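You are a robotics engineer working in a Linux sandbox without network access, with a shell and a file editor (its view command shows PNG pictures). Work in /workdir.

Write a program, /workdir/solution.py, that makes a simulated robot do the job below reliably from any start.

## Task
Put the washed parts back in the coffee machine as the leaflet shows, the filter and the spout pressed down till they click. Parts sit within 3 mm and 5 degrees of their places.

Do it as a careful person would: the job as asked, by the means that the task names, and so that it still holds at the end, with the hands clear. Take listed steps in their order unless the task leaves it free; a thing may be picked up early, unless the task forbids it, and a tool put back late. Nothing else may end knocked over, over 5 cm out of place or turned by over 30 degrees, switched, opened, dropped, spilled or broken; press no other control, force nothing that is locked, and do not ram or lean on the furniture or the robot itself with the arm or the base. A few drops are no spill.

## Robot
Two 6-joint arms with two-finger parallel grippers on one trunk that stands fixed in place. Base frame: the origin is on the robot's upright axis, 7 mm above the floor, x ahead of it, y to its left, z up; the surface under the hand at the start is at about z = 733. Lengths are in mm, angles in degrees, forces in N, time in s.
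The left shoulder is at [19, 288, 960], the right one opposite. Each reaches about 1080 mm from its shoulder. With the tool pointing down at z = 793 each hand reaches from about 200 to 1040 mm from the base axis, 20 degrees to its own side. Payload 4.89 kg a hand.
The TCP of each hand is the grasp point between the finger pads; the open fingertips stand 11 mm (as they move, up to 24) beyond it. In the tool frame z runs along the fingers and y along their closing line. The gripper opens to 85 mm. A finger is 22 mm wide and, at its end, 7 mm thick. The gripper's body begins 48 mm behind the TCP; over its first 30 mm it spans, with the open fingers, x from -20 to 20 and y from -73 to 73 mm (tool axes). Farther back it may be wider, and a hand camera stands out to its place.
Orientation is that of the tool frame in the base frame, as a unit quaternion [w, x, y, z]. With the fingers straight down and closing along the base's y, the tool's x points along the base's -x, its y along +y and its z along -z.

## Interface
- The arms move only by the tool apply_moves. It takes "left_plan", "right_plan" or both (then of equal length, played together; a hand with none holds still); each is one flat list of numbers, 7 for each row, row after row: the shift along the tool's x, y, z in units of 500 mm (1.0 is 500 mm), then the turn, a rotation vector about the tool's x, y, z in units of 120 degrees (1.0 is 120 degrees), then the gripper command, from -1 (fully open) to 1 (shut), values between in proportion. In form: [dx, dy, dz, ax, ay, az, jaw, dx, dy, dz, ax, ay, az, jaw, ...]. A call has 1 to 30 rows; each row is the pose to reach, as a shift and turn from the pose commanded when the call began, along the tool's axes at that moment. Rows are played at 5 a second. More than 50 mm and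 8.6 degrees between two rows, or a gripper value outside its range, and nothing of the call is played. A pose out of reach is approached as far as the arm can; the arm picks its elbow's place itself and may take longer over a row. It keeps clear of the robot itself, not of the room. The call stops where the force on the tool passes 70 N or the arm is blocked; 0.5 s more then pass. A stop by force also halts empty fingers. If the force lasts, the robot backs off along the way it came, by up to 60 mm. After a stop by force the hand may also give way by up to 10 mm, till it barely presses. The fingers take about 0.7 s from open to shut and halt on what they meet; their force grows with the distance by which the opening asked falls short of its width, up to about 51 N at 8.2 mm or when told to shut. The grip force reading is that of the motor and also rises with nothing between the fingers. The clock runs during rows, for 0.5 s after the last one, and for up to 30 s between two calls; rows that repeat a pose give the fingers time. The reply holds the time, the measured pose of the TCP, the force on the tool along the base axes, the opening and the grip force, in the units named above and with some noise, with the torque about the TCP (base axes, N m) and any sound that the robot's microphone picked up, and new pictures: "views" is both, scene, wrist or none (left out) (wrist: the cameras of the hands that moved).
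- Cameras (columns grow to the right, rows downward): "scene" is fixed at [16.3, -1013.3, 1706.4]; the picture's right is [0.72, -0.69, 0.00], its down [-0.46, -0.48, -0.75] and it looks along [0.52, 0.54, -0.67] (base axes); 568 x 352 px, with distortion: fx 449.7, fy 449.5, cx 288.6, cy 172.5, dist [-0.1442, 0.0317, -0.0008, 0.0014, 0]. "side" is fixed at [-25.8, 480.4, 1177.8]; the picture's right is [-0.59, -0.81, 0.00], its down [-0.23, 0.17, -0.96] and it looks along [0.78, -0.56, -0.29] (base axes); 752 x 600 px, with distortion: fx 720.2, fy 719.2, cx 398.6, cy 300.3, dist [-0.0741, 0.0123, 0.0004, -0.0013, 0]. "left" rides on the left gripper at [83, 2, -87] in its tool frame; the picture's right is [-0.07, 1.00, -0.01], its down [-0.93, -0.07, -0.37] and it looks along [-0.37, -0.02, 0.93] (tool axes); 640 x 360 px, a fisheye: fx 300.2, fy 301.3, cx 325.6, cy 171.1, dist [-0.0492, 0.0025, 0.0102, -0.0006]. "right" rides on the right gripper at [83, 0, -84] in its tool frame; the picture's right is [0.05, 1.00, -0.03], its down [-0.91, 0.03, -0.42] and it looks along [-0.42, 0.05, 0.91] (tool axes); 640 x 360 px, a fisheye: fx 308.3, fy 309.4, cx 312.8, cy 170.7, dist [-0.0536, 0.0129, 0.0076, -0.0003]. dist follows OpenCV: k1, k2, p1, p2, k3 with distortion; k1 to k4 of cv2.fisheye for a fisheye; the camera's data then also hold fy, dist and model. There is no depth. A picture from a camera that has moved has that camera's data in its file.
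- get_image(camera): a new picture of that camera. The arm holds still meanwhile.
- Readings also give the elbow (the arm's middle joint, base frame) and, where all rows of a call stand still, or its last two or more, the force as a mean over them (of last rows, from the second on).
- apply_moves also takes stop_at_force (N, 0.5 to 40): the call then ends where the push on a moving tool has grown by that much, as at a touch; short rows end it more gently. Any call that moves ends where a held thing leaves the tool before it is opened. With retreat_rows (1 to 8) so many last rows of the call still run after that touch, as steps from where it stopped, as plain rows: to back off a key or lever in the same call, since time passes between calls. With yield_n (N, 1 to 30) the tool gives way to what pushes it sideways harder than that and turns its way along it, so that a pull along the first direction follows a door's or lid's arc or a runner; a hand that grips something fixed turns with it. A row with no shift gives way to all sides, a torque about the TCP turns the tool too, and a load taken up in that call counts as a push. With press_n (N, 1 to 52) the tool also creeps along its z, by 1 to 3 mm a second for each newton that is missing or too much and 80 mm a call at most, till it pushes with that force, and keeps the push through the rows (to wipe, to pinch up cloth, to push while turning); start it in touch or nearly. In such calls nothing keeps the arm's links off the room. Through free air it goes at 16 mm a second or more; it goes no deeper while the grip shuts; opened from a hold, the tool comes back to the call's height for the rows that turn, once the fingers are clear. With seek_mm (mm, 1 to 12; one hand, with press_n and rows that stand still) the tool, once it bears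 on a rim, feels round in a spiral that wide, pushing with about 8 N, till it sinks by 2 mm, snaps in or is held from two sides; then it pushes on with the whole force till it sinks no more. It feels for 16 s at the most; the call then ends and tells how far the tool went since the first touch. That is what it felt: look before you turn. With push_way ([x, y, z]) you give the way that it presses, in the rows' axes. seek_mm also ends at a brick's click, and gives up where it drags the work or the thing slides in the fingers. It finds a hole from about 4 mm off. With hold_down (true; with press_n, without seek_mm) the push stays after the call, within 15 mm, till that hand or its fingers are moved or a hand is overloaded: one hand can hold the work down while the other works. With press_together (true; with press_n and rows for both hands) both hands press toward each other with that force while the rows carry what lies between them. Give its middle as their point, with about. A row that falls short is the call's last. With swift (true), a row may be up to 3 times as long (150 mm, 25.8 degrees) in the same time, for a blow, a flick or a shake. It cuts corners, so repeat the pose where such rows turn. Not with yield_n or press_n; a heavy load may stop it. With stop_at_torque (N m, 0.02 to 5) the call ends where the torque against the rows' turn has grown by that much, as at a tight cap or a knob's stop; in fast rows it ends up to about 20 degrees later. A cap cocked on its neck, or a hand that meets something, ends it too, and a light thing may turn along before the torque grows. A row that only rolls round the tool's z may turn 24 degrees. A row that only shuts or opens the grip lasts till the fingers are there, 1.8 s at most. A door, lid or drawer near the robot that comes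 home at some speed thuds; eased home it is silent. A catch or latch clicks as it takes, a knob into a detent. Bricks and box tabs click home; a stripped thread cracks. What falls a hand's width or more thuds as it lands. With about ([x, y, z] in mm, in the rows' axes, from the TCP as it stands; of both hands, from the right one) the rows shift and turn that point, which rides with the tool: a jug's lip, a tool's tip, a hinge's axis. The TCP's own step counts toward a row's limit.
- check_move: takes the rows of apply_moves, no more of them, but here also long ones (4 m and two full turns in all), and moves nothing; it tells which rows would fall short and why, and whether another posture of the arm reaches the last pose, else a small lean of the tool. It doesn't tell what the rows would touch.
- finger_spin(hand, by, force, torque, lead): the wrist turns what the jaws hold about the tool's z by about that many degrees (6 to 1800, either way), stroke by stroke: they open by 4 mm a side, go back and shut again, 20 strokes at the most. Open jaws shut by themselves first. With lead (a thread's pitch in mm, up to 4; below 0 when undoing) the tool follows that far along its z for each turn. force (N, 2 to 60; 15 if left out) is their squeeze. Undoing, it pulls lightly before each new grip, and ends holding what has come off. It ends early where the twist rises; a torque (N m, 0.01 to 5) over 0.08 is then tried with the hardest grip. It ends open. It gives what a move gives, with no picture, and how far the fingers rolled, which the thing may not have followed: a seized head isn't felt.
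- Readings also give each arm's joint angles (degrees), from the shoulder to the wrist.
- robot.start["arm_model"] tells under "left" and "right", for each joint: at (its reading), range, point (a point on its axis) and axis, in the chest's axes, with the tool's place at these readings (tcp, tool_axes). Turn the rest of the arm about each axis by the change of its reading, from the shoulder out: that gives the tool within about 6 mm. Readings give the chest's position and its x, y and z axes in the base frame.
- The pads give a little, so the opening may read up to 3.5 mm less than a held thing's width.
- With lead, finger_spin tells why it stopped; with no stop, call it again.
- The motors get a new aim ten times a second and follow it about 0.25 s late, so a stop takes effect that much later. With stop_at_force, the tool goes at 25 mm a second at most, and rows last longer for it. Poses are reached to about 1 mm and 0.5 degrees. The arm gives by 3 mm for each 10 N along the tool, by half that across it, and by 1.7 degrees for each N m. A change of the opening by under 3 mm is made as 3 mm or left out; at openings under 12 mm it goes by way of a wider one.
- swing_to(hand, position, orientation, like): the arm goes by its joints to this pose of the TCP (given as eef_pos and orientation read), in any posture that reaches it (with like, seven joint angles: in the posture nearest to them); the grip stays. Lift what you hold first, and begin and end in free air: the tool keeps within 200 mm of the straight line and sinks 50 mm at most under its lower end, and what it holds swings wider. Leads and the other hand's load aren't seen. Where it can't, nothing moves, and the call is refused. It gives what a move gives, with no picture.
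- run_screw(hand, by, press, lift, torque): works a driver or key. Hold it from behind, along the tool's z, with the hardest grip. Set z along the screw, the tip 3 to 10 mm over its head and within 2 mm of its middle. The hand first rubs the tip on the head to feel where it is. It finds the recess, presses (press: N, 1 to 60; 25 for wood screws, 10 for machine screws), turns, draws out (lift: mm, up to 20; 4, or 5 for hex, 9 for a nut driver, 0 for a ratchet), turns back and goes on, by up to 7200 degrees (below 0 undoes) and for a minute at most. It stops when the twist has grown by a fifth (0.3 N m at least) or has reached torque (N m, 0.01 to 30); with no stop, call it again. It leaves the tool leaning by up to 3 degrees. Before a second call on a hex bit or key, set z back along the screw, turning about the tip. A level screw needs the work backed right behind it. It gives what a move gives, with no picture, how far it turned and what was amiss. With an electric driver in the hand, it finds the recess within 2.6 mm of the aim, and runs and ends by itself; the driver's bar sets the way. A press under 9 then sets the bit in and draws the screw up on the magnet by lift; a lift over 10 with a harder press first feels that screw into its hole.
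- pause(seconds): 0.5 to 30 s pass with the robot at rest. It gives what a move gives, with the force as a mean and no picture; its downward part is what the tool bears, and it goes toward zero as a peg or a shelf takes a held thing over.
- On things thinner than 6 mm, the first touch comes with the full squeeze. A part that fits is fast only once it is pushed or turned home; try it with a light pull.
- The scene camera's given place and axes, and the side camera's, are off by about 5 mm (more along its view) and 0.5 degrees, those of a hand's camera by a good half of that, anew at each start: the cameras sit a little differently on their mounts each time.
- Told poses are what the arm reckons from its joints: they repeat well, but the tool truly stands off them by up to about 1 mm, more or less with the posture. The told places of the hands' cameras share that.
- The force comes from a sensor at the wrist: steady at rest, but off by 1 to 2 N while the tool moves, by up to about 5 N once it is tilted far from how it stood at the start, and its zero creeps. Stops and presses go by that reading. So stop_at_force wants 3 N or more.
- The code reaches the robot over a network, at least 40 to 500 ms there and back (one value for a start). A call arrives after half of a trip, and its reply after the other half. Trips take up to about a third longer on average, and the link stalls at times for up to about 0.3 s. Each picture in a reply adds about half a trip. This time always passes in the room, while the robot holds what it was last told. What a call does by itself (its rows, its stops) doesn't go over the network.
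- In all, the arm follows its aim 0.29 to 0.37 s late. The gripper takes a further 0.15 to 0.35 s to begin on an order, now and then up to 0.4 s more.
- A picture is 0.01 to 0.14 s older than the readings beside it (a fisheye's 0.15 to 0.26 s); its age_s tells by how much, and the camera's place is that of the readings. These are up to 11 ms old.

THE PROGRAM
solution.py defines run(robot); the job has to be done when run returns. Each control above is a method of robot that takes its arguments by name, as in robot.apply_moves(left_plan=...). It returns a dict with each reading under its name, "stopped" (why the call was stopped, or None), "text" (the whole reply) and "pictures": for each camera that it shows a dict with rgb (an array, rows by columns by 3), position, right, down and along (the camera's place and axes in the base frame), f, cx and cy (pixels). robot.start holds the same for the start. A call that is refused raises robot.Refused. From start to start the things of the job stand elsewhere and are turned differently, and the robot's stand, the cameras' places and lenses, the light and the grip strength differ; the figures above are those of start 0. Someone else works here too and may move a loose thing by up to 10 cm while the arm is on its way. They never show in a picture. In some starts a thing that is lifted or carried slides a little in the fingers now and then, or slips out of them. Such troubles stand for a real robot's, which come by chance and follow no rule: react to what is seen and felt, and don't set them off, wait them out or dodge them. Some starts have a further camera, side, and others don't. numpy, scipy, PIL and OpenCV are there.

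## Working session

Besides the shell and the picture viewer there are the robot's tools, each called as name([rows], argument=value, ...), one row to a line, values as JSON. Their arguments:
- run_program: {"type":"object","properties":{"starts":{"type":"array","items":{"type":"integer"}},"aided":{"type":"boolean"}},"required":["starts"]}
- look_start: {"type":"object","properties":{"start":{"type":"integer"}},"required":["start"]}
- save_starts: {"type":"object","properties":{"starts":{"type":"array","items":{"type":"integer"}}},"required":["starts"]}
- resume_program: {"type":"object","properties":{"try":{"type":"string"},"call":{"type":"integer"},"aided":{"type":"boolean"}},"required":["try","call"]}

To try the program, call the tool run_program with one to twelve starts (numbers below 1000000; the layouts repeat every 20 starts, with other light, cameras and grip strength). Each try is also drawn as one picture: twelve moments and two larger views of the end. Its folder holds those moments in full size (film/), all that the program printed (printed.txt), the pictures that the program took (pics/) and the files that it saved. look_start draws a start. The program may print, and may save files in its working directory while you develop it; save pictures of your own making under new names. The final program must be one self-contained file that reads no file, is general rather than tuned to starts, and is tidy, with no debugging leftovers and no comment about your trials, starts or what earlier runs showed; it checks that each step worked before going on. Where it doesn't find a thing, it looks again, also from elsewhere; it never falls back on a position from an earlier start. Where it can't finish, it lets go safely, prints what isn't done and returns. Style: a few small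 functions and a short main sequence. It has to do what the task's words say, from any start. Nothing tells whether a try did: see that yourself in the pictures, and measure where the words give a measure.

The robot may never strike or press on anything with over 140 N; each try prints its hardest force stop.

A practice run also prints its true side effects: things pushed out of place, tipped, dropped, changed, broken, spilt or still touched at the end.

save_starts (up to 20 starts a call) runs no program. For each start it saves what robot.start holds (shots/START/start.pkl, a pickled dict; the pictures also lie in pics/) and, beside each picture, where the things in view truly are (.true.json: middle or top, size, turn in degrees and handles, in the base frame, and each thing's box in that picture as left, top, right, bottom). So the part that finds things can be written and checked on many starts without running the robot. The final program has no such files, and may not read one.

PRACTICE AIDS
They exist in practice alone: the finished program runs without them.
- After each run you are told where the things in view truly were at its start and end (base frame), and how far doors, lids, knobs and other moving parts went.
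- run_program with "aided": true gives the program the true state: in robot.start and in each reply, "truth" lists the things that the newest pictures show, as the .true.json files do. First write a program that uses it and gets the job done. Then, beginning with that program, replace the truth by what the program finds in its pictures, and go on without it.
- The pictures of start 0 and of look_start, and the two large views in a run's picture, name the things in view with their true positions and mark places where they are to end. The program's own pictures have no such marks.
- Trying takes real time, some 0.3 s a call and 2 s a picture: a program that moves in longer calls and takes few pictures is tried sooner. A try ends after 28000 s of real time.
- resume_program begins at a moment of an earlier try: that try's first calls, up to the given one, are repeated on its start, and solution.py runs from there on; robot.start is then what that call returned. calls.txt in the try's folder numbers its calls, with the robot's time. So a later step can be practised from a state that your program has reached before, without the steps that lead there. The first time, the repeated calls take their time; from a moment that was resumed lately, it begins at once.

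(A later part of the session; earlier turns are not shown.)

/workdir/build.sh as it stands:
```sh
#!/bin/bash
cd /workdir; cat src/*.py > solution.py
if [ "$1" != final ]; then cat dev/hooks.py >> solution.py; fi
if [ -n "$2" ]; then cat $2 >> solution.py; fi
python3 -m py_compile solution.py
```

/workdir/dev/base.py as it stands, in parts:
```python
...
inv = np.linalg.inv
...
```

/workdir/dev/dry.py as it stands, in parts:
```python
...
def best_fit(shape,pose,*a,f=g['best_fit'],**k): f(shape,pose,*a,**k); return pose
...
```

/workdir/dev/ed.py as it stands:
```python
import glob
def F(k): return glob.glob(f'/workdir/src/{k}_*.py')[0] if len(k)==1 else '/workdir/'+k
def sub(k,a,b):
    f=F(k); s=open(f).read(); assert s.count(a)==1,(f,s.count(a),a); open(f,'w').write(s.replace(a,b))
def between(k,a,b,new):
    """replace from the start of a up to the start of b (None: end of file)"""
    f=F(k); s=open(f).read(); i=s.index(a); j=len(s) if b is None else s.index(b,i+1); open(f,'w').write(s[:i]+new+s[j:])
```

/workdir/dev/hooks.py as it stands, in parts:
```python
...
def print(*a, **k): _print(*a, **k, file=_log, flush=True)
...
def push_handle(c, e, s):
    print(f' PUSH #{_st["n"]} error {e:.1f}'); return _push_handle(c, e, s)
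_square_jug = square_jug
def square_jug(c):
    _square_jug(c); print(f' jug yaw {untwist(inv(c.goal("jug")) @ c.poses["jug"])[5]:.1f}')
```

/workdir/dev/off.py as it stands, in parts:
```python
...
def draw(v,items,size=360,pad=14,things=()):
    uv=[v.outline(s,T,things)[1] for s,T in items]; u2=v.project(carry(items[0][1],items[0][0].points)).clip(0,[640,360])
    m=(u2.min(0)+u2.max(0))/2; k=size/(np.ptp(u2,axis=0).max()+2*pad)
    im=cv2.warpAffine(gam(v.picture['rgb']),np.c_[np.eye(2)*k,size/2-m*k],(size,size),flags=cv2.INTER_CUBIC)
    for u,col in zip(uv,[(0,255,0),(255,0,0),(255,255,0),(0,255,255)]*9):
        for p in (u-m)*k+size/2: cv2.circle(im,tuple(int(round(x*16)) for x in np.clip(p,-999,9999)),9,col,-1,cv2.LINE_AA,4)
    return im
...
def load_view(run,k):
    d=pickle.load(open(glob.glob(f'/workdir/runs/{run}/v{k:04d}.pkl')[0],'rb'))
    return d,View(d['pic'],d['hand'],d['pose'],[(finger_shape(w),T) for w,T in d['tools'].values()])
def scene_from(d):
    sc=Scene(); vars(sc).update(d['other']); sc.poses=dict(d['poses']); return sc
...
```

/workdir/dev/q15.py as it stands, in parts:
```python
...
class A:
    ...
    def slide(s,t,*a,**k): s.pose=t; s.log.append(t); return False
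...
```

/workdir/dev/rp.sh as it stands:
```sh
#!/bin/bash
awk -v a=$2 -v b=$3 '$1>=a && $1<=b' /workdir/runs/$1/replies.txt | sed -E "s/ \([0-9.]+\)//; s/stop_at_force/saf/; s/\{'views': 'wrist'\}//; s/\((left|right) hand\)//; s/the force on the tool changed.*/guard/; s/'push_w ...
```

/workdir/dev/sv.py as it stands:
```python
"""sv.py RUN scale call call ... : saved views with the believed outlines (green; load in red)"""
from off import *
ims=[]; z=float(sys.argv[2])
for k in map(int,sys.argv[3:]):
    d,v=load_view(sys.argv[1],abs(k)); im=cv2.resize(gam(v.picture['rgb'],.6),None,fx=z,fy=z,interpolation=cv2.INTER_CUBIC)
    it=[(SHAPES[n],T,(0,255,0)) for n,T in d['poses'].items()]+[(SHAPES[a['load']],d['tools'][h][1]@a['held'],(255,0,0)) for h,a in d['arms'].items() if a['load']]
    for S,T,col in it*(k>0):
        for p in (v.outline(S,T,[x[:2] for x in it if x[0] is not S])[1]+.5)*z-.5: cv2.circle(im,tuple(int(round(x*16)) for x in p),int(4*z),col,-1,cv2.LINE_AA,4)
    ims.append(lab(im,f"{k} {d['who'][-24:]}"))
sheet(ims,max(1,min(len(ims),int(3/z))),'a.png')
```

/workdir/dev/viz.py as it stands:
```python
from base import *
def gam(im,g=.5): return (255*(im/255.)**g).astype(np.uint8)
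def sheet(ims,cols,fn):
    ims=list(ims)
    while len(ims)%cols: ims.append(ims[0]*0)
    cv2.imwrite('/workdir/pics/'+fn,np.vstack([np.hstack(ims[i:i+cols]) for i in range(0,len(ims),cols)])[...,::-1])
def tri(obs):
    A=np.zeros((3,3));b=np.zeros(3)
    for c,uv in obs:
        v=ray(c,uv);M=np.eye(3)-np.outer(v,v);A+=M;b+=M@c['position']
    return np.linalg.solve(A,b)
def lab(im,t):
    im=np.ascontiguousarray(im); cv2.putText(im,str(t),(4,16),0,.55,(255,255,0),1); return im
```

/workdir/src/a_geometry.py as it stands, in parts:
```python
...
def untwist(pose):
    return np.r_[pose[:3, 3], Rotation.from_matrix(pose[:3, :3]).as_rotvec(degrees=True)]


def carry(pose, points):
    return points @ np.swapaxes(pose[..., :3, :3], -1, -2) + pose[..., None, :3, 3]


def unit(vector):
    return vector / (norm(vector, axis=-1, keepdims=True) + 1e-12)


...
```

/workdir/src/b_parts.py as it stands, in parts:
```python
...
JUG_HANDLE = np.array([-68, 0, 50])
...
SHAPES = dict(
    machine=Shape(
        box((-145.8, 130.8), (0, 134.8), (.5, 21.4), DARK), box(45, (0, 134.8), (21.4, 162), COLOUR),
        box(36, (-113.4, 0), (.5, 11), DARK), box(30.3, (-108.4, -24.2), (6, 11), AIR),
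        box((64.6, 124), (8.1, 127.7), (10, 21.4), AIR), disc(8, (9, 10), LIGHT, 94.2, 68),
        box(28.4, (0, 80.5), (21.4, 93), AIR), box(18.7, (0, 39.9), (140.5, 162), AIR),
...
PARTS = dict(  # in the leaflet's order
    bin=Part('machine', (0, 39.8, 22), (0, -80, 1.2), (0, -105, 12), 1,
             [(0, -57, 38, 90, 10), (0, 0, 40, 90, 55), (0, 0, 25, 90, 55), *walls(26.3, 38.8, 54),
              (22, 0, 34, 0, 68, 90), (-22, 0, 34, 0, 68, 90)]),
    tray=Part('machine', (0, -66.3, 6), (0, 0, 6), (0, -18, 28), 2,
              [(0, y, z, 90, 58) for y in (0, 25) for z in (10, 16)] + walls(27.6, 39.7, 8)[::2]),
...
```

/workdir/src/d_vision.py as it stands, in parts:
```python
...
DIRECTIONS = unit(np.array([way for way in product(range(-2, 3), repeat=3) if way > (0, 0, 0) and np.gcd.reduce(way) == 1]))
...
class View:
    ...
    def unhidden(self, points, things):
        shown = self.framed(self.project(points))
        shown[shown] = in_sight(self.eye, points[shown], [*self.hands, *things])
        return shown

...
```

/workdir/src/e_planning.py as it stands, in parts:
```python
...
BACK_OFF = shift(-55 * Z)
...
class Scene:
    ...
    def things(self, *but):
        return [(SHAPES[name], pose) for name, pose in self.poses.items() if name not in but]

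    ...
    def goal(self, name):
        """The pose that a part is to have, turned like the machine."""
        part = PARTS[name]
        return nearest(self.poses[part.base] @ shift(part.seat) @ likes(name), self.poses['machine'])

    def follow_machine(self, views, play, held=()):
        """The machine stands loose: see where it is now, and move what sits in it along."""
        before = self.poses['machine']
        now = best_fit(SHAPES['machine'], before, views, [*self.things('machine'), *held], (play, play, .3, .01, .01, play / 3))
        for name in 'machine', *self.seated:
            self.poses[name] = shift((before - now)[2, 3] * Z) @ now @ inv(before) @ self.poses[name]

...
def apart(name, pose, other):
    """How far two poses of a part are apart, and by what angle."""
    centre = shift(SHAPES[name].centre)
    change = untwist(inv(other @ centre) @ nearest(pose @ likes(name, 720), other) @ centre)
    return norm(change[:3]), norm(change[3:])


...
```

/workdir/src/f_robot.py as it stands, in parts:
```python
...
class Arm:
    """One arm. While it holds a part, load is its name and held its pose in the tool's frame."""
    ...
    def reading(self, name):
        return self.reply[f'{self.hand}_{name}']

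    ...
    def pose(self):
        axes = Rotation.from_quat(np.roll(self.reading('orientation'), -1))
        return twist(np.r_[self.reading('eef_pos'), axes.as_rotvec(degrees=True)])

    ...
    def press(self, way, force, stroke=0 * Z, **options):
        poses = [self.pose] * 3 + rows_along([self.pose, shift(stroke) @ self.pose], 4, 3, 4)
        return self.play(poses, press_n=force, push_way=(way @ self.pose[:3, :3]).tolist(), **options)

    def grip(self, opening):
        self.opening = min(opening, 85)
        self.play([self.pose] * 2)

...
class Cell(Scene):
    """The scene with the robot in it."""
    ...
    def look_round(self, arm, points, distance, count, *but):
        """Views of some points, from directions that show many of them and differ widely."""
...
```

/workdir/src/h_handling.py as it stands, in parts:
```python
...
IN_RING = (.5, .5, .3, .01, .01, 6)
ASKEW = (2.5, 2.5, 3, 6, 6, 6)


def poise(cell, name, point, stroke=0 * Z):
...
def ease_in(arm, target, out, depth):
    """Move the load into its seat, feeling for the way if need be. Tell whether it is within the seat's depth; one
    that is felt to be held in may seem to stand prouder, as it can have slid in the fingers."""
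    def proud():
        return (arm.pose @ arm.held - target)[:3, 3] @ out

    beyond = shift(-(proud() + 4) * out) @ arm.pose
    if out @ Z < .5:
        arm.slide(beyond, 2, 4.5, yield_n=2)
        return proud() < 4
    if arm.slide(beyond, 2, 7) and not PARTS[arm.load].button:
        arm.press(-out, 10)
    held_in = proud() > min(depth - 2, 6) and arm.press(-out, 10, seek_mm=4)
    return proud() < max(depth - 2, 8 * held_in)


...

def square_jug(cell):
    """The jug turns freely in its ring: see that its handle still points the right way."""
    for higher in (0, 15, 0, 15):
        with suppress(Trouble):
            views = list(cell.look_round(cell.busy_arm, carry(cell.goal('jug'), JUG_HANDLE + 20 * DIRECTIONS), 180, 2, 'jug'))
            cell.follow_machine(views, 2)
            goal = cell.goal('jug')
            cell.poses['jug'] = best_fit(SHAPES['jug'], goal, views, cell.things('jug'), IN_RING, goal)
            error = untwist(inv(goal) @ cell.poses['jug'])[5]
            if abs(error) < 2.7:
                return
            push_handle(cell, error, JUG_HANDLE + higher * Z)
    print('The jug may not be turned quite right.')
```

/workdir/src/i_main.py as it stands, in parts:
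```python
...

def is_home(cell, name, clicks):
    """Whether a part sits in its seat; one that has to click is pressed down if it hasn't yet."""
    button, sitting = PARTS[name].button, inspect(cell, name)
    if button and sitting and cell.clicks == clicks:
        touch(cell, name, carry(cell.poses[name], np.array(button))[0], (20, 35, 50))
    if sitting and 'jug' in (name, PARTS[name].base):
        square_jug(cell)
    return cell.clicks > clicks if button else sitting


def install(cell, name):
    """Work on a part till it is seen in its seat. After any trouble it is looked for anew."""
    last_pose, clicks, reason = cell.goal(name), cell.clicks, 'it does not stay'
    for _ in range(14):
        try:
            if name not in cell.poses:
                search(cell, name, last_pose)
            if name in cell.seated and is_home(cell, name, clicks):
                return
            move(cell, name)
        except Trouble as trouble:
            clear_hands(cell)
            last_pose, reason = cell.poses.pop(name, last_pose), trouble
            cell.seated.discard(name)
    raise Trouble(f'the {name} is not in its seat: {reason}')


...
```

```bash
cd /workdir/dev && cat > q17.py <<'E'
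from off import *
ims=[]
for run,ks in (('032_start2018',range(258,267)),('032_start2018',range(355,367)),('032_start2018',range(384,394))):
    V=[]
    for k in ks:
        if glob.glob(f'/workdir/runs/{run}/v{k:04d}.pkl'): d,v=load_view(run,k); V.append(v)
    sc=scene_from(d); sc.follow_machine(V,3); g=sc.goal('frother_lid'); P=best_fit(SHAPES['frother_lid'],g,V,sc.things('frother_lid'),ASKEW); J=best_fit(SHAPES['jug'],sc.goal('jug'),V,sc.things('jug'),ASKEW)
    print(len(V),untwist(inv(g)@P),untwist(inv(sc.goal('jug'))@J))
    V=[v for v in V if v.unhidden(g[None,:3,3]+30*Z,())[0]]
    V.sort(key=lambda v: unit(v.eye-g[:3,3])[2])
    ims+=[draw(v,[(SHAPES['frother_lid'],g)],400) for v in V[:4]]
sheet(ims,4,'a.png')
E
OMP_NUM_THREADS=1 python3 q17.py
```

```text
5 [-0.52 -0.39  2.95  0.19  0.35  0.  ] [ 0.41 -0.5   0.47 -0.11  0.07 -0.17]
6 [-0.54 -0.35  2.98 -0.2   0.47 -0.  ] [ 0.76 -0.41  0.43 -0.08  0.02 -0.15]
6 [ 0.85 -0.14  0.62  0.55  0.33 -0.  ] [ 0.78 -0.07 -0.09  0.15  0.41 -0.36]
```

View /workdir/pics/a.png

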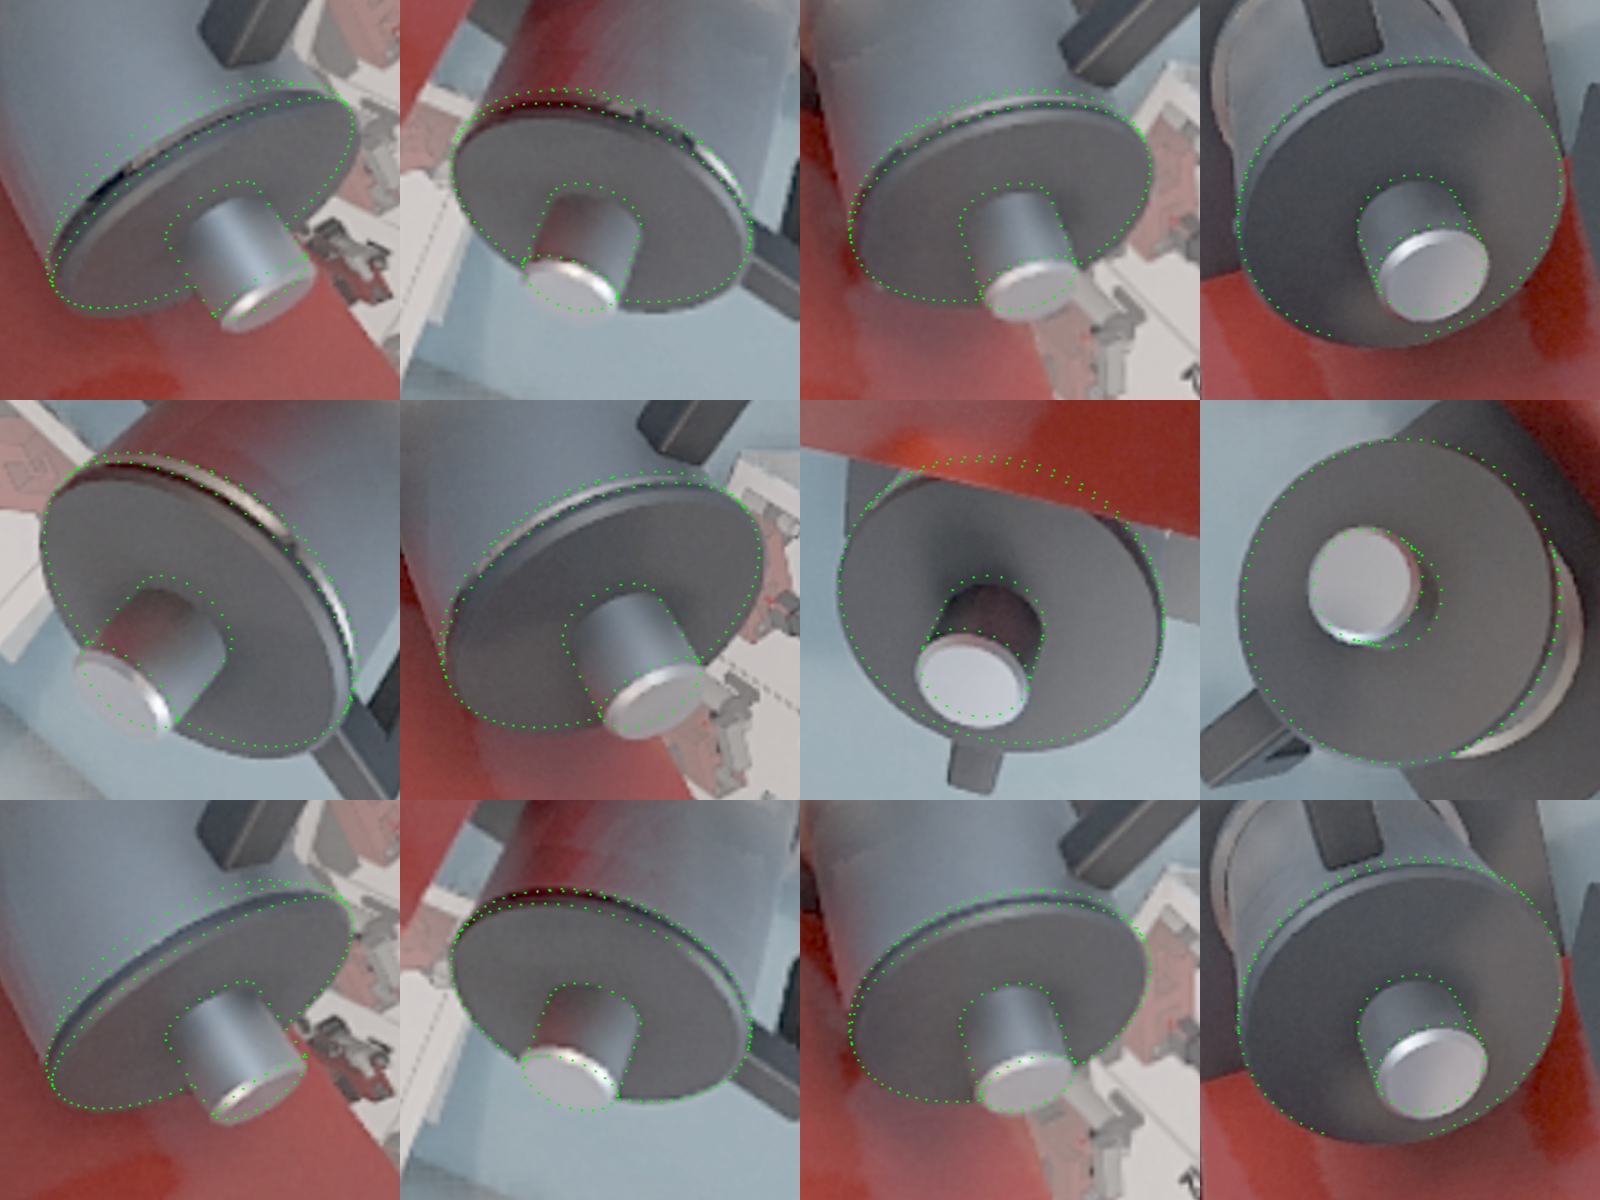

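```bash
cd /workdir && cat > dev/x1.py <<'E'
def _run(robot):
    c = Cell(robot); a = c.arms['right']; a.opening = 0
    for f in (10, 15, 20, 30, 40):
        a.press(-Z, f); print(f, a.pose[:3, 3], a.reading('contact_force'), a.reading('moment'))
    a.grip(30); a.slide(a.pose @ BACK_OFF)
_pic = Arm.picture
def _p(s):
    if s.width < 30: s.opening = 0
    return _pic(s)
Arm.picture = _p
E
./build.sh dev dev/x1.py; dev/rp.sh 030_start2001 290 294 200
```

```text
290 997.0 _v/view/picture  [925.6 -37.7 894.2] F [0.6 -0.3 -0.4] w 22.0 elbow 31.8
291 998.9 move/seat/slide saf: 5 [925.8 -38.7 888.2] F [1.0 -0.1 -0.1] w 22.0 elbow 32.8
292 1002.4 ease_in/ease_in/slide saf: 7 [926.2 -39.4 871.5] F [1.4 -0.2 1.2] w 22.0 elbow 34.2 stopped in row 13 : guard
293 1004.5 seat/release/grip  [926.2 -39.4 871.5] F [1.2 -0.2 0.3] w 29.6 elbow 34.1
294 1008.2 seat/release/slide saf: 20 [916.8 -56.0 923.2] F [0.7 -0.1 0.0] w 29.6 elbow 36.5
```

resume_program(try="032_start2018", call=255)

```text
start 2018: the program ran to its end; ended at 764 s after 9 calls; force stops 0; side effects: coffee jug lid is still touched; picture: runs/033_start2018/film.png
truly, at the start (base frame, mm): capsule bin middle [688.0, -20.0, 782.0], turned -68.0 degrees; drip tray middle [715.0, -351.0, 759.0], turned -5.0 degrees; cup grid middle [655.0, -143.0, 756.0], turned 14.0 degrees; water tank middle [888.0, -374.0, 811.0], turned -119.0 degrees; tank lid middle [668.0, -480.0, 756.0], turned 102.0 degrees; milk frother jug middle [708.0, 282.0, 788.0], turned -87.0 degrees; frother whisk middle [866.0, 214.0, 781.0], turned 73.0 degrees; frother lid middle [905.0, 70.0, 763.0], turned -111.0 degrees; capsule holder middle [993.0, 109.0, 774.0], turned 169.0 degrees; water filter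 middle [915.0, -516.0, 765.0], turned -100.0 degrees; coffee spout middle [699.0, 140.0, 769.0], turned 62.0 degrees; coffee machine middle [855.0, -129.0, 829.0], turned -113.0 degrees
truly, at the end (base frame, mm): capsule bin middle [868.0, -144.0, 804.0], turned -113.0 degrees; drip tray middle [782.0, -106.0, 765.0], turned 67.0 degrees; cup grid middle [781.0, -106.0, 778.0], turned 67.0 degrees; water tank middle [867.0, -245.0, 821.0], turned -113.0 degrees; tank lid middle [867.0, -245.0, 885.0], turned 66.0 degrees; milk frother jug middle [953.0, -49.0, 810.0], turned -114.0 degrees; frother whisk middle [946.0, -65.0, 807.0], turned 59.0 degrees; frother lid middle [946.0, -64.0, 859.0], turned -111.0 degrees; capsule holder middle [993.0, 109.0, 774.0], turned 169.0 degrees; water filter middle [867.0, -245.0, 817.0], turned -112.0 degrees; coffee spout middle [699.0, 140.0, 769.0], turned 62.0 degrees; coffee machine middle [855.0, -129.0, 829.0], turned -113.0 degrees; coffee machine leaflet middle [1128.0, -328.0, 881.0], turned -96.0 degrees
```

```bash
cd /workdir && cat runs/033*/log.txt
```

```text
10 [942.  -68.2 885.7] [-3.5, 0.3, 10.8] [0.0, -0.18, -0.04]
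15 [941.7 -68.6 882.7] [-0.9, 0.3, 14.4] [-0.28, -0.14, -0.08]
20 [941.7 -68.6 882.6] [-1.8, -0.2, 18.8] [-0.19, -0.14, -0.07]
30 [941.8 -68.6 882.5] [-4.9, -1.0, 30.3] [-0.1, -0.09, -0.03]
40 [941.9 -68.3 880.1] [-4.0, 0.5, 40.6] [0.01, -0.04, -0.01]
calls 9 sim 764.0 real 36 in calls 36
```

```bash
cd /workdir/dev && cat > /tmp/e1.py <<'E'
from ed import *
sub('h','''    if arm.slide(beyond, 2, 7) and not PARTS[arm.load].button:
        arm.press(-out, 10)
    held_in = proud() > min(depth - 2, 6) and arm.press(-out, 10, seek_mm=4)
    return proud() < max(depth - 2, 8 * held_in)
''','''    to_press = arm.slide(beyond, 2, 7) and not PARTS[arm.load].button
    if to_press:
        arm.press(-out, 10)
    held_in = proud() > min(depth - 2, 6) and arm.press(-out, 10, seek_mm=4)
    entered = proud() < max(depth - 2, 8 * held_in)
    if to_press and entered:
        arm.press(-out, 22)
    return entered
''')
between('h','def square_jug',None,'''def jug_error(cell):
    """See by what angle the jug stands turned in its ring."""
    views = list(cell.look_round(cell.busy_arm, carry(cell.goal('jug'), JUG_HANDLE + 20 * DIRECTIONS), 180, 2, 'jug'))
    cell.follow_machine(views, 2)
    goal = cell.goal('jug')
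    cell.poses['jug'] = best_fit(SHAPES['jug'], goal, views, cell.things('jug'), IN_RING, goal)
    return untwist(inv(goal) @ cell.poses['jug'])[5]


def square_jug(cell):
    """The jug turns freely in its ring: bring its handle back to where it belongs; gives the angle that is left."""
    error = jug_error(cell)
    for higher in (0, 15, 0, 15):
        if abs(error) > SQUARE:
            with suppress(Trouble):
                push_handle(cell, error, JUG_HANDLE + higher * Z)
                error = jug_error(cell)
    return abs(error)


''')
sub('h',"ASKEW = (2.5, 2.5, 3, 6, 6, 6)\n","ASKEW = (2.5, 2.5, 3, 6, 6, 6)\nSQUARE = 2.7\n")
sub('i','''def is_home(cell, name, clicks):
    """Whether a part sits in its seat; one that has to click is pressed down if it hasn't yet."""
''','''def is_home(cell, name, clicks, leeway):
    """Whether a part sits in its seat; one that has to click is pressed down if it hasn't yet, and the jug is
    turned right to within the leeway."""
''')
sub('i',"        square_jug(cell)\n","        sitting = square_jug(cell) < leeway or name != 'jug'\n")
sub('i',"    for _ in range(14):","    for leeway in np.linspace(SQUARE, 5, 14):")
sub('i',"is_home(cell, name, clicks):\n                return","is_home(cell, name, clicks, leeway):\n                return")
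sub('i',"""            install(cell, name)
    except Trouble""","""            install(cell, name)
        if apart('jug', cell.poses['jug'], cell.goal('jug'))[1] > 5:
            print('Not done: the jug stands turned in its ring.')
    except Trouble""")
sub('dev/hooks.py',"""    _square_jug(c); print(f' jug yaw {untwist(inv(c.goal("jug")) @ c.poses["jug"])[5]:.1f}')""","""    r = _square_jug(c); print(f' {"sits" * (r < 2)} jug yaw {r:.1f}'.replace('  ', ' ')); return r""")
sub('dev/hooks.py','"sits" * (r < 2)','"sits" * int(r < 2)')
E
PYTHONPATH=. python3 /tmp/e1.py
for d in ../runs/029_* ../runs/03[02]_*; do cat $d/log.txt; done | awk '/^#/{n=$3; k=0} /slid.* in /{s=$0; sub(/.* in /,"",s); gsub(/SEEK|[][]/,"",s); split(s,a," "); z[n]=z[n]" "a[3]} END{for(n in z) print n, z[n]}'
```

```text
grid  0.1 0.3 1.6 -1.5 -0.2 0.7 -0.5 -0.1 -0.3 -0.4 0.1 -0.1 -0.1 -0.4 -0.1 1.1 -0.3 -0.3 -0.2 -0.3 -0.4
bin  1.1 1.2 1.1 0.6 0.5 0.8 0.4 0.7 1.1 1.3 0.6 0.5 1.1 1.1 -0. 1.1 0.2 1.7 1.6 1.3 1.1
tank  0. 1.6 -0.7 -0. 0.3 -3.6 0.5 2. 0.2 0.4 0.2 0.8 1.3 -0.1 0.3 0. -3.3 -0. -0.1 0.2 -3.3
tank_lid  -2.8 -0.1 -0.1 -0.7 -0. -0.1 0. -0.1 0.1 -0.7 0.3 -3.5 -0.1 0.1 -0.3 3.5 -1.5 -0.3 -1. -1. -0.3
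spout  1. 3.9 -1. 0.2 0.6 1.4 1.8 0.9 4.2 1.3 -0.6 1.2 1.6 0.8 -0.1 -1.1 -1.5 1.4 1.9 0.5 2.
holder  0.1 0.5 0.2 0.1 -0.1 -0.6 -0.3 1.5 13.9 0.1 -0.1 0.2 -0.1 -0. -0.2 -0.2 -0.7 -1.5 -0.1 -0.3 -0.2
jug  0.1 -1.9 -0. -0.2 0.2 0.1 -0.5 0.5 0.6 -3.8 -0.1 -0.3 -1.9 1.4 0.4 0.4 0.2 -1.6 0.3 -3.3 0.2 4.1
whisk  -0.2 0.1 -2.5 -0.4 -0.3 -0. -0.2 -0.1 -0.4 -0.3 -0. -0. -4.3 0.1 -0.1 -0.2 0.2 0.2 -0.1 -2. -3.8
filter  1.1 1.3 1. 1.6 1.2 1.3 1.1 1.2 1.5 1.2 1.5 1.1 1.3 1.3 1. 1.5 3.8 1.3 1.3 1.1 1.1
frother_lid  -0.3 -1.3 -2. -0.1 0. 1.8 0. 0. -0.4 -0.7 -0.3 0.4 -0.1 0.3 0.1 -0.3 -0.2 -0.1 3.3 0.6 -0.1 -0.1
tray  -0. -0.1 -0.1 -1.2 0. -1.5 0.1 -1.5 0.2 0.2 0.1 -0.1 0.3 0. 0.2 0.9 -1.6 0. -0. 0.1 0.2
```

```bash
cd /workdir && ./build.sh && cd dev && OMP_NUM_THREADS=1 python3 dry.py 14 | tail -8; df -h /workdir | tail -1; python3 -m pyflakes ../solution.py 2>&1 | head
```

```text
survey  counter 734.6 missing set()
calls 344 sim 708.4000000000018 real 50 in calls 0

/dev/vda        252G   12G   70G  15% /
python3.13: No module named pyflakes
```

run_program(starts=[3014,3005,3001,3018,3009,3008,3011])

```text
start 3014: the program ran to its end; ended at 1585 s after 477 calls; force stops 0; side effects: none; picture: runs/034_start3014/film.png
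truly, at the start (base frame, mm): capsule bin middle [903.0, 332.0, 768.0], turned -129.0 degrees; drip tray middle [783.0, 235.0, 745.0], turned 96.0 degrees; cup grid middle [788.0, -535.0, 741.0], turned 166.0 degrees; water tank middle [958.0, -339.0, 796.0], turned 155.0 degrees; tank lid middle [711.0, -305.0, 741.0], turned -41.0 degrees; milk frother jug middle [1066.0, 118.0, 774.0], turned 42.0 degrees; frother whisk middle [696.0, -29.0, 767.0], turned -156.0 degrees; frother lid middle [684.0, -166.0, 749.0], turned 180.0 degrees; capsule holder middle [727.0, 38.0, 760.0], turned -3.0 degrees; water filter middle [814.0, -345.0, 751.0], turned -154.0 degrees; coffee spout middle [812.0, 137.0, 755.0], turned 166.0 degrees; orange tin lid middle [793.0, 474.0, 741.0], turned -137.0 degrees
truly, at the end (base frame, mm): capsule bin middle [890.0, -100.0, 790.0], turned -137.0 degrees; drip tray middle [827.0, -29.0, 751.0], turned 42.0 degrees; cup grid middle [827.0, -29.0, 763.0], turned 42.0 degrees; water tank middle [847.0, -191.0, 806.0], turned -138.0 degrees; tank lid middle [847.0, -192.0, 870.0], turned 42.0 degrees; milk frother jug middle [1005.0, -50.0, 796.0], turned -137.0 degrees; frother whisk middle [993.0, -61.0, 793.0], turned 109.0 degrees; frother lid middle [992.0, -61.0, 845.0], turned 107.0 degrees; capsule holder middle [929.0, -142.0, 892.0], turned -138.0 degrees; water filter middle [847.0, -191.0, 802.0], turned -136.0 degrees; coffee spout middle [863.0, -70.0, 875.0], turned -138.0 degrees; spring plug middle [402.0, -769.0, 759.0], turned 176.0 degrees; blind roller middle [151.0, -729.0, 761.0], turned 176.0 degrees; plug rest middle [402.0, -769.0, 741.0], turned -4.0 degrees

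start 3005: the program ran to its end; ended at 1688 s after 539 calls; force stops 0; side effects: none; picture: runs/034_start3005/film.png
truly, at the start (base frame, mm): capsule bin middle [960.0, 328.0, 769.0], turned 20.0 degrees; drip tray middle [725.0, -258.0, 746.0], turned 147.0 degrees; cup grid middle [848.0, 365.0, 743.0], turned -134.0 degrees; water tank middle [888.0, -491.0, 798.0], turned 27.0 degrees; tank lid middle [738.0, -401.0, 743.0], turned 32.0 degrees; milk frother jug middle [702.0, 107.0, 775.0], turned 8.0 degrees; frother whisk middle [870.0, 210.0, 768.0], turned -159.0 degrees; frother lid middle [893.0, -343.0, 750.0], turned -115.0 degrees; capsule holder middle [730.0, 350.0, 761.0], turned -166.0 degrees; water filter middle [970.0, -254.0, 752.0], turned -76.0 degrees; coffee spout middle [712.0, 213.0, 756.0], turned 55.0 degrees
truly, at the end (base frame, mm): capsule bin middle [855.0, -48.0, 791.0], turned -146.0 degrees; drip tray middle [802.0, 29.0, 752.0], turned 35.0 degrees; cup grid middle [802.0, 29.0, 765.0], turned -145.0 degrees; water tank middle [801.0, -134.0, 808.0], turned 35.0 degrees; tank lid middle [801.0, -135.0, 872.0], turned -145.0 degrees; milk frother jug middle [975.0, -13.0, 797.0], turned -145.0 degrees; frother whisk middle [961.0, -23.0, 794.0], turned 179.0 degrees; frother lid middle [961.0, -22.0, 846.0], turned -104.0 degrees; capsule holder middle [887.0, -95.0, 893.0], turned -146.0 degrees; water filter middle [801.0, -134.0, 803.0], turned -176.0 degrees; coffee spout middle [832.0, -15.0, 876.0], turned -145.0 degrees; spring plug middle [425.0, -724.0, 761.0], turned 178.0 degrees; blind roller middle [172.0, -697.0, 763.0], turned 178.0 degrees; plug rest middle [426.0, -724.0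, 743.0], turned -2.0 degrees

start 3001: the program ran to its end; ended at 5939 s after 1472 calls; force stops 0; side effects: none; picture: runs/034_start3001/film.png
truly, at the start (base frame, mm): capsule bin middle [1039.0, 143.0, 772.0], turned 162.0 degrees; drip tray middle [894.0, -509.0, 749.0], turned -162.0 degrees; cup grid middle [654.0, -225.0, 745.0], turned -5.0 degrees; water tank middle [740.0, -496.0, 800.0], turned -72.0 degrees; tank lid middle [873.0, 323.0, 745.0], turned 47.0 degrees; milk frother jug middle [692.0, 12.0, 778.0], turned -155.0 degrees; frother whisk middle [677.0, -76.0, 771.0], turned -169.0 degrees; frother lid middle [627.0, -439.0, 753.0], turned -50.0 degrees; capsule holder middle [758.0, 74.0, 764.0], turned 106.0 degrees; water filter middle [800.0, -330.0, 755.0], turned -49.0 degrees; coffee spout middle [910.0, 108.0, 759.0], turned 178.0 degrees; coffee machine middle [849.0, -109.0, 819.0], turned -107.0 degrees; orange tin lid middle [821.0, 480.0, 745.0], turned -57.0 degrees; blue tin lid middle [765.0, 548.0, 745.0], turned -107.0 degrees
truly, at the end (base frame, mm): capsule bin middle [864.0, -122.0, 794.0], turned -108.0 degrees; drip tray middle [774.0, -93.0, 755.0], turned -107.0 degrees; cup grid middle [774.0, -93.0, 767.0], turned 73.0 degrees; water tank middle [830.0, -283.0, 781.0], turned -110.0 degrees; tank lid middle [873.0, 323.0, 745.0], turned 47.0 degrees; milk frother jug middle [692.0, 12.0, 778.0], turned -155.0 degrees; frother whisk middle [677.0, -76.0, 771.0], turned -169.0 degrees; frother lid middle [627.0, -439.0, 753.0], turned -50.0 degrees; capsule holder middle [758.0, 74.0, 764.0], turned 106.0 degrees; water filter middle [719.0, -431.0, 755.0], turned -124.0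 degrees; coffee spout middle [910.0, 108.0, 759.0], turned 178.0 degrees; spring plug middle [342.0, -770.0, 763.0], turned 173.0 degrees; plug rest middle [343.0, -770.0, 745.0], turned -7.0 degrees

start 3018: the program ran to its end; ended at 1153 s after 386 calls; force stops 0; side effects: none; picture: runs/034_start3018/film.png
truly, at the start (base frame, mm): capsule bin middle [688.0, -20.0, 770.0], turned -68.0 degrees; drip tray middle [715.0, -351.0, 747.0], turned -5.0 degrees; cup grid middle [655.0, -143.0, 744.0], turned 14.0 degrees; water tank middle [888.0, -374.0, 799.0], turned -119.0 degrees; tank lid middle [668.0, -480.0, 744.0], turned 102.0 degrees; milk frother jug middle [708.0, 282.0, 776.0], turned -87.0 degrees; frother whisk middle [866.0, 214.0, 769.0], turned 73.0 degrees; frother lid middle [905.0, 70.0, 751.0], turned -111.0 degrees; capsule holder middle [993.0, 109.0, 762.0], turned 169.0 degrees; water filter middle [915.0, -516.0, 753.0], turned -100.0 degrees; coffee spout middle [699.0, 140.0, 757.0], turned 62.0 degrees; coffee machine middle [855.0, -129.0, 817.0], turned -113.0 degrees
truly, at the end (base frame, mm): capsule bin middle [869.0, -143.0, 792.0], turned -113.0 degrees; drip tray middle [782.0, -105.0, 753.0], turned 67.0 degrees; cup grid middle [782.0, -105.0, 766.0], turned 66.0 degrees; water tank middle [868.0, -245.0, 809.0], turned -113.0 degrees; tank lid middle [868.0, -245.0, 873.0], turned 67.0 degrees; milk frother jug middle [951.0, -50.0, 798.0], turned -113.0 degrees; frother whisk middle [945.0, -65.0, 795.0], turned 59.0 degrees; frother lid middle [945.0, -65.0, 847.0], turned -110.0 degrees; capsule holder middle [920.0, -164.0, 894.0], turned -113.0 degrees; water filter middle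 [868.0, -245.0, 805.0], turned -111.0 degrees; coffee spout middle [832.0, -127.0, 878.0], turned -113.0 degrees; spring plug middle [347.0, -780.0, 762.0], turned 173.0 degrees; plug rest middle [347.0, -780.0, 744.0], turned -7.0 degrees

start 3009: the program ran to its end; ended at 1227 s after 407 calls; force stops 0; side effects: none; picture: runs/034_start3009/film.png
truly, at the start (base frame, mm): capsule bin middle [1012.0, 245.0, 784.0], turned 168.0 degrees; drip tray middle [700.0, -509.0, 761.0], turned -76.0 degrees; cup grid middle [689.0, -364.0, 757.0], turned 84.0 degrees; water tank middle [865.0, -348.0, 812.0], turned -105.0 degrees; tank lid middle [867.0, -526.0, 757.0], turned -70.0 degrees; milk frother jug middle [694.0, 91.0, 790.0], turned -160.0 degrees; frother whisk middle [629.0, -80.0, 783.0], turned 174.0 degrees; frother lid middle [857.0, 225.0, 765.0], turned 1.0 degrees; capsule holder middle [769.0, 232.0, 776.0], turned 75.0 degrees; water filter middle [864.0, -435.0, 767.0], turned -9.0 degrees; coffee spout middle [684.0, -8.0, 771.0], turned -125.0 degrees; coffee machine middle [829.0, -124.0, 831.0], turned -92.0 degrees; orange tin lid middle [711.0, 438.0, 757.0], turned -143.0 degrees
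truly, at the end (base frame, mm): capsule bin middle [846.0, -132.0, 806.0], turned -92.0 degrees; drip tray middle [752.0, -128.0, 767.0], turned -92.0 degrees; cup grid middle [752.0, -127.0, 779.0], turned 88.0 degrees; water tank middle [881.0, -228.0, 822.0], turned -92.0 degrees; tank lid middle [881.0, -228.0, 886.0], turned -92.0 degrees; milk frother jug middle [890.0, -13.0, 812.0], turned -93.0 degrees; frother whisk middle [889.0, -30.0, 809.0], turned 104.0 degrees; frother lid middle [889.0, -30.0, 861.0], turned 2.0 degrees; capsule holder middle [903.0, -135.0, 908.0], turned -93.0 degrees; water filter middle [881.0, -228.0, 818.0], turned -91.0 degrees; coffee spout middle [806.0, -131.0, 891.0], turned -92.0 degrees; spring plug middle [374.0, -792.0, 775.0], turned -126.0 degrees; plug rest middle [374.0, -791.0, 757.0], turned 54.0 degrees; blind roller middle [130.0, -791.0, 777.0], turned 178.0 degrees

start 3008: the program ran to its end; ended at 1325 s after 429 calls; force stops 0; side effects: none; picture: runs/034_start3008/film.png
truly, at the start (base frame, mm): capsule bin middle [638.0, -37.0, 766.0], turned 7.0 degrees; drip tray middle [680.0, -572.0, 743.0], turned 138.0 degrees; cup grid middle [812.0, -579.0, 739.0], turned 72.0 degrees; water tank middle [813.0, -465.0, 794.0], turned 104.0 degrees; tank lid middle [849.0, -693.0, 739.0], turned -52.0 degrees; milk frother jug middle [885.0, -20.0, 772.0], turned 92.0 degrees; frother whisk middle [751.0, 67.0, 765.0], turned 121.0 degrees; frother lid middle [753.0, -14.0, 747.0], turned 47.0 degrees; capsule holder middle [1013.0, -164.0, 758.0], turned -123.0 degrees; water filter middle [645.0, -454.0, 749.0], turned -35.0 degrees; coffee spout middle [920.0, 83.0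, 753.0], turned 102.0 degrees
truly, at the end (base frame, mm): capsule bin middle [826.0, -265.0, 788.0], turned -64.0 degrees; drip tray middle [741.0, -307.0, 749.0], turned 116.0 degrees; cup grid middle [741.0, -307.0, 761.0], turned 116.0 degrees; water tank middle [903.0, -333.0, 804.0], turned 116.0 degrees; tank lid middle [903.0, -333.0, 868.0], turned -64.0 degrees; milk frother jug middle [810.0, -141.0, 794.0], turned -66.0 degrees; frother whisk middle [816.0, -156.0, 791.0], turned -32.0 degrees; frother lid middle [816.0, -156.0, 843.0], turned 179.0 degrees; capsule holder middle [876.0, -241.0, 890.0], turned -64.0 degrees; water filter middle [903.0, -333.0, 800.0], turned 168.0 degrees; coffee spout middle [789.0, -283.0, 873.0], turned -64.0 degrees

start 3011: the program ran to its end; ended at 1187 s after 375 calls; force stops 0; side effects: none; picture: runs/034_start3011/film.png
truly, at the start (base frame, mm): capsule bin middle [644.0, 171.0, 775.0], turned 67.0 degrees; drip tray middle [693.0, -396.0, 752.0], turned 169.0 degrees; cup grid middle [802.0, -436.0, 749.0], turned -130.0 degrees; water tank middle [875.0, 314.0, 804.0], turned -79.0 degrees; tank lid middle [709.0, -279.0, 749.0], turned -91.0 degrees; milk frother jug middle [889.0, -251.0, 781.0], turned -80.0 degrees; frother whisk middle [815.0, 219.0, 774.0], turned -152.0 degrees; frother lid middle [684.0, 282.0, 756.0], turned -61.0 degrees; capsule holder middle [1055.0, 102.0, 767.0], turned -4.0 degrees; water filter middle [603.0, -120.0, 758.0], turned -150.0 degrees; coffee spout middle [626.0, 5.0, 762.0], turned 167.0 degrees; orange tin lid middle [680.0, 482.0, 748.0], turned -63.0 degrees; coffee machine middle [821.0, -25.0, 822.0], turned -34.0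 degrees
truly, at the end (base frame, mm): capsule bin middle [837.0, -13.0, 797.0], turned -34.0 degrees; drip tray middle [785.0, -93.0, 758.0], turned 146.0 degrees; cup grid middle [786.0, -93.0, 771.0], turned -34.0 degrees; water tank middle [938.0, -35.0, 814.0], turned -34.0 degrees; tank lid middle [938.0, -34.0, 878.0], turned 147.0 degrees; milk frother jug middle [760.0, 85.0, 803.0], turned -34.0 degrees; frother whisk middle [774.0, 76.0, 800.0], turned -124.0 degrees; frother lid middle [774.0, 76.0, 852.0], turned -33.0 degrees; capsule holder middle [869.0, 32.0, 899.0], turned -34.0 degrees; water filter middle [938.0, -35.0, 810.0], turned -148.0 degrees; coffee spout middle [815.0, -48.0, 883.0], turned -33.0 degrees; spring plug middle [434.0, -770.0, 767.0], turned -177.0 degrees; blind roller middle [179.0, -762.0, 769.0], turned -177.0 degrees; plug rest middle [434.0, -770.0, 749.0], turned 3.0 degrees; roller rest middle [179.0, -762.0, 747.0], turned -177.0 degrees
```

```bash
cd /workdir && python3 dev/ev.py '034*'; grep -c 'heard: snap' runs/034*/log.txt | tr '\n' ' '
```

```text
== 034_start3001 seeks 0 
#143 tank R w3 0>0 seat !#161 it slipped out of the fingers @press/play C -5.3 C 9.1 C 7.9 C -27.1 C -70.7 at 830,-283,781 up[-1 0 .3]; !#262 no way to take the tank to its seat @plan/plan C -5.9 C 7.9 C 6.2 C -11.3 C -79.4 at 830,-283,780 up[-1 0 .3];++++++++++++ !#1470 the tank is not in its seat: no way to take the tank to its seat @run/install Stopped, as the tank is not in its seat: no way to take the tank to its seat Not put in: ['tank', 'filter', 'tank_lid', 'jug', 'whisk', 'frother_lid', 'holder', 'spout'] calls 1472 sim 5939.2
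== 034_start3005 seeks 0 
#154 filter R *w13 17>80 [790 -290 736]
#169 filter R w13 0>0 seat !#181 it slipped out of the fingers @follow/play C 10.2 at 754,-235,752 up[-1 0 0];
#363 frother_lid R w22 20>20 seat !#370 it is not where it was @pick/confirm C 12.7 at 889,-291,750 up[0 0 1];
#477 spout L w36 10>10 seat calls 539 sim 1687.5
== 034_start3008 seeks 0 
#192 jug R w70 10>10 seat !#195 it is not where it was @pick/confirm C 21.2 at 927,-61,772 up[0 0 1];
#270 whisk R w12 0>0 seat jug yaw 2.4
#298 frother_lid R w22 0>0 seat jug yaw 2.2
#367 spout R w36 30>30 seat calls 429 sim 1324.8
== 034_start3009 seeks 0 
#266 frother_lid L w22 10>10 seat PUSH #296 error -10.9
#353 spout R w36 0>0 seat calls 407 sim 1227.0
== 034_start3011 seeks 1 
#134 filter R *w34 33>58 [670 -170 741]
#150 filter R *w13 20>20 seat
#318 spout R w36 0>0 seat calls 375 sim 1187.4
== 034_start3014 seeks 1 
#212 jug R w5 20>20 seat ASKEW [1.5 4.6] .81  ASKEW [1.5 4.7] .81 
#264 whisk R *w12 25>25 seat
#322 holder R w6 10>10 seat !#357 it is not where it was @tell_ends/confirm C 14.3 at 859,202,755 up[0 0 1];
#410 spout L w36 10>10 seat #421 slid .6 M [0 -.2] FAIL SEEK [-1.1 5.5 22.9] calls 477 sim 1584.9
== 034_start3018 seeks 0 
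#323 spout R w36 0>0 seat calls 386 sim 1152.6
runs/034_start3001/log.txt:0 runs/034_start3005/log.txt:2 runs/034_start3008/log.txt:2 runs/034_start3009/log.txt:2 runs/034_start3011/log.txt:2 runs/034_start3014/log.txt:2 runs/034_start3018/log.txt:2 
```

```bash
cd /workdir; dev/rp.sh 034_start3001 151 164 220; grep -A4 '^#143' runs/034_start3001/log.txt; grep -A5 '^#266' runs/034_start3009/log.txt; dev/rp.sh 034_start3009 275 296 170; cd dev;  OMP_NUM_THREADS=1 python3 sv.py 034_start3001 1.4 $(ls ../runs/034_start3001/v01[4-6]*.pkl | sed 's/.*v0//; s/.pkl//' | awk '$1>143 && $1<162' | tail -2) $(ls ../runs/034_start3001/v02[12]*.pkl | sed 's/.*v0//; s/.pkl//' | head -2)
```

```text
151 478.6 move/pick/grip  [748.3 -520.3 862.2] F [0.2 -0.5 0.4] w 2.8 elbow 85.5
152 480.9 seat/bring/slide saf: 20 [748.4 -520.4 882.6] F [0.3 0.8 -1.6] w 2.8 elbow 84.4
153 488.2 bring/travel/follow  [891.3 -344.2 903.4] F [0.5 -0.7 -1.2] w 2.8 elbow 48.0
154 490.9 bring/travel/follow  [862.4 -255.8 902.3] F [0.3 -1.0 -0.3] w 4.0 elbow 52.8
155 492.4 _v/view/picture  [862.4 -255.9 902.3] F [0.5 -1.1 -0.3] w 4.0 elbow 52.8
156 494.4 move/seat/slide saf: 5 [864.3 -250.4 895.3] F [-0.3 -1.5 0.4] w 4.4 elbow 52.1
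157 496.3 ease_in/ease_in/slide saf: 7 [864.7 -249.8 891.3] F [-0.3 -0.7 1.4] w 4.4 elbow 52.2 stopped in row 6 : guard
158 498.4 ease_in/ease_in/press press_n: 10  [865.0 -249.6 891.1] F [3.1 -0.2 9.8] w 4.4 elbow 52.1
159 502.2 ease_in/ease_in/press press_n: 10  seek_mm: 4 [864.0 -247.5 885.8] F [0.6 0.2 0.6] w 0.0 elbow 53.1 the right tool went since the first touch: [-1.1 1.8 -5.2] stopped in row 6 : the held thing left the tool
160 504.3 play/release/grip  [863.7 -247.5 886.2] F [0.6 0.4 0.2] w 16.0 elbow 53.2
161 507.9 play/release/slide saf: 20 [863.7 -247.8 941.4] F [-0.2 0.1 0.6] w 16.0 elbow 48.3
162 509.8 clear_hands/travel/follow  [329.7 599.5 1130.5] F [0.2 1.6 -0.8] w 18.8 elbow 116.8
163 515.5 clear_hands/travel/follow  [330.2 -600.2 1129.8] F [0.0 -0.3 0.5] w 16.0 elbow 116.8
164 519.7 view_from/travel/follow  [681.1 307.7 1060.4] F [0.2 0.1 -0.1] w 18.8 elbow 78.8
#143 t458 tank right w3 tilt 0>0 seat
 [#159 stopped in row 6 (right hand): the held thing left the tool;]
 !#161 it slipped out of the fingers @ease_in/press/play
  rec #205 [327. -37.  22.] C -5.3
  rec #219 [92. 66. 40.] C 9.1
#266 t800 frother_lid left w22 tilt 10>10 seat
 #279 slid 0.0 M [-0.4  0.6]  in  [0.2 0.1 0.2]
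 sits [0.5 0.2] 0.70 
 PUSH #296 error -10.9
 sits jug yaw 0.4
#307 t935 holder left w38 tilt 0>0 [833. 148. 749.]
275 826.9 move/pick/grip  [854.6 226.1 786.3] F [-0.1 -0.3 1.0] w 21.9 elbow 70.4
276 829.1 seat/bring/slide saf: 20 [854.5 226.0 806.9] F [0.1 -0.5 -0.4] w 21.9 elbow 69.9
277 835.1 bring/travel/follow  [875.1 69.3 905.8] F [-0.1 -0.3 -0.9] w 21.9 elbow 44.5
278 838.1 bring/travel/follow  [886.9 -29.6 908.0] F [0.0 0.1 0.4] w 21.9 elbow 17.4
279 839.4 _v/view/picture  [887.0 -29.6 908.0] F [0.0 0.1 0.4] w 21.9 elbow 17.4
280 841.2 move/seat/slide saf: 5 [888.4 -29.7 899.8] F [-0.7 0.1 0.3] w 21.9 elbow 15.4
281 844.4 ease_in/ease_in/slide saf: 7 [887.9 -29.4 882.7] F [-0.1 0.2 1.5] w 21.9 elbow 19.6 stopped in row 13 : guard
282 846.3 ease_in/ease_in/press press_n: 10  [887.8 -29.3 882.6] F [-0.8 0.7 10.0] w 21.9 elbow 20.0
283 848.3 ease_in/ease_in/press press_n: 22  [887.8 -29.3 882.5] F [-2.1 1.5 22.1] w 21.9 elbow 20.8
284 851.1 seat/release/grip  [888.3 -29.5 882.6] F [0.1 0.2 0.9] w 29.6 elbow 20.9
285 854.7 seat/release/slide saf: 20 [880.5 -24.4 923.1] F [0.0 0.1 -0.1] w 29.6 elbow 20.0
286 856.0 _v/view/picture  [880.5 -24.4 923.1] F [-0.1 0.0 -0.1] w 29.6 elbow 20.0
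287 862.0 view_from/travel/follow  [916.7 64.2 943.8] F [-1.6 -0.6 -0.2] w 29.6 elbow 26.4
288 864.4 _v/view/picture  [916.7 64.2 943.7] F [-1.4 -0.6 -0.3] w 84.8 elbow 26.4
289 870.2 view_from/travel/follow  [901.6 7.8 954.0] F [-0.5 0.2 0.3] w 84.8 elbow 20.6
290 875.4 view_from/travel/follow  [887.9 -37.0 986.2] F [-0.2 0.2 0.4] w 84.8 elbow 15.1
291 876.7 _v/view/picture  [887.9 -37.0 986.2] F [0.0 0.4 0.1] w 84.8 elbow 15.1
292 883.5 view_from/travel/follow  [897.5 26.1 918.7] F [-0.4 -0.4 0.2] w 84.8 elbow 17.3
293 888.3 view_from/travel/follow  [902.5 73.7 884.9] F [-1.3 -1.0 0.2] w 84.8 elbow 20.5
294 889.6 _v/view/picture  [902.5 73.7 884.9] F [-1.4 -1.1 0.2] w 84.8 elbow 20.5
295 894.5 view_from/travel/follow  [854.9 43.7 888.1] F [-0.2 0.4 0.4] w 84.8 elbow 67.9
296 895.8 _v/view/picture  [854.9 43.7 888.1] F [-0.2 0.3 0.3] w 84.8 elbow 67.9
```

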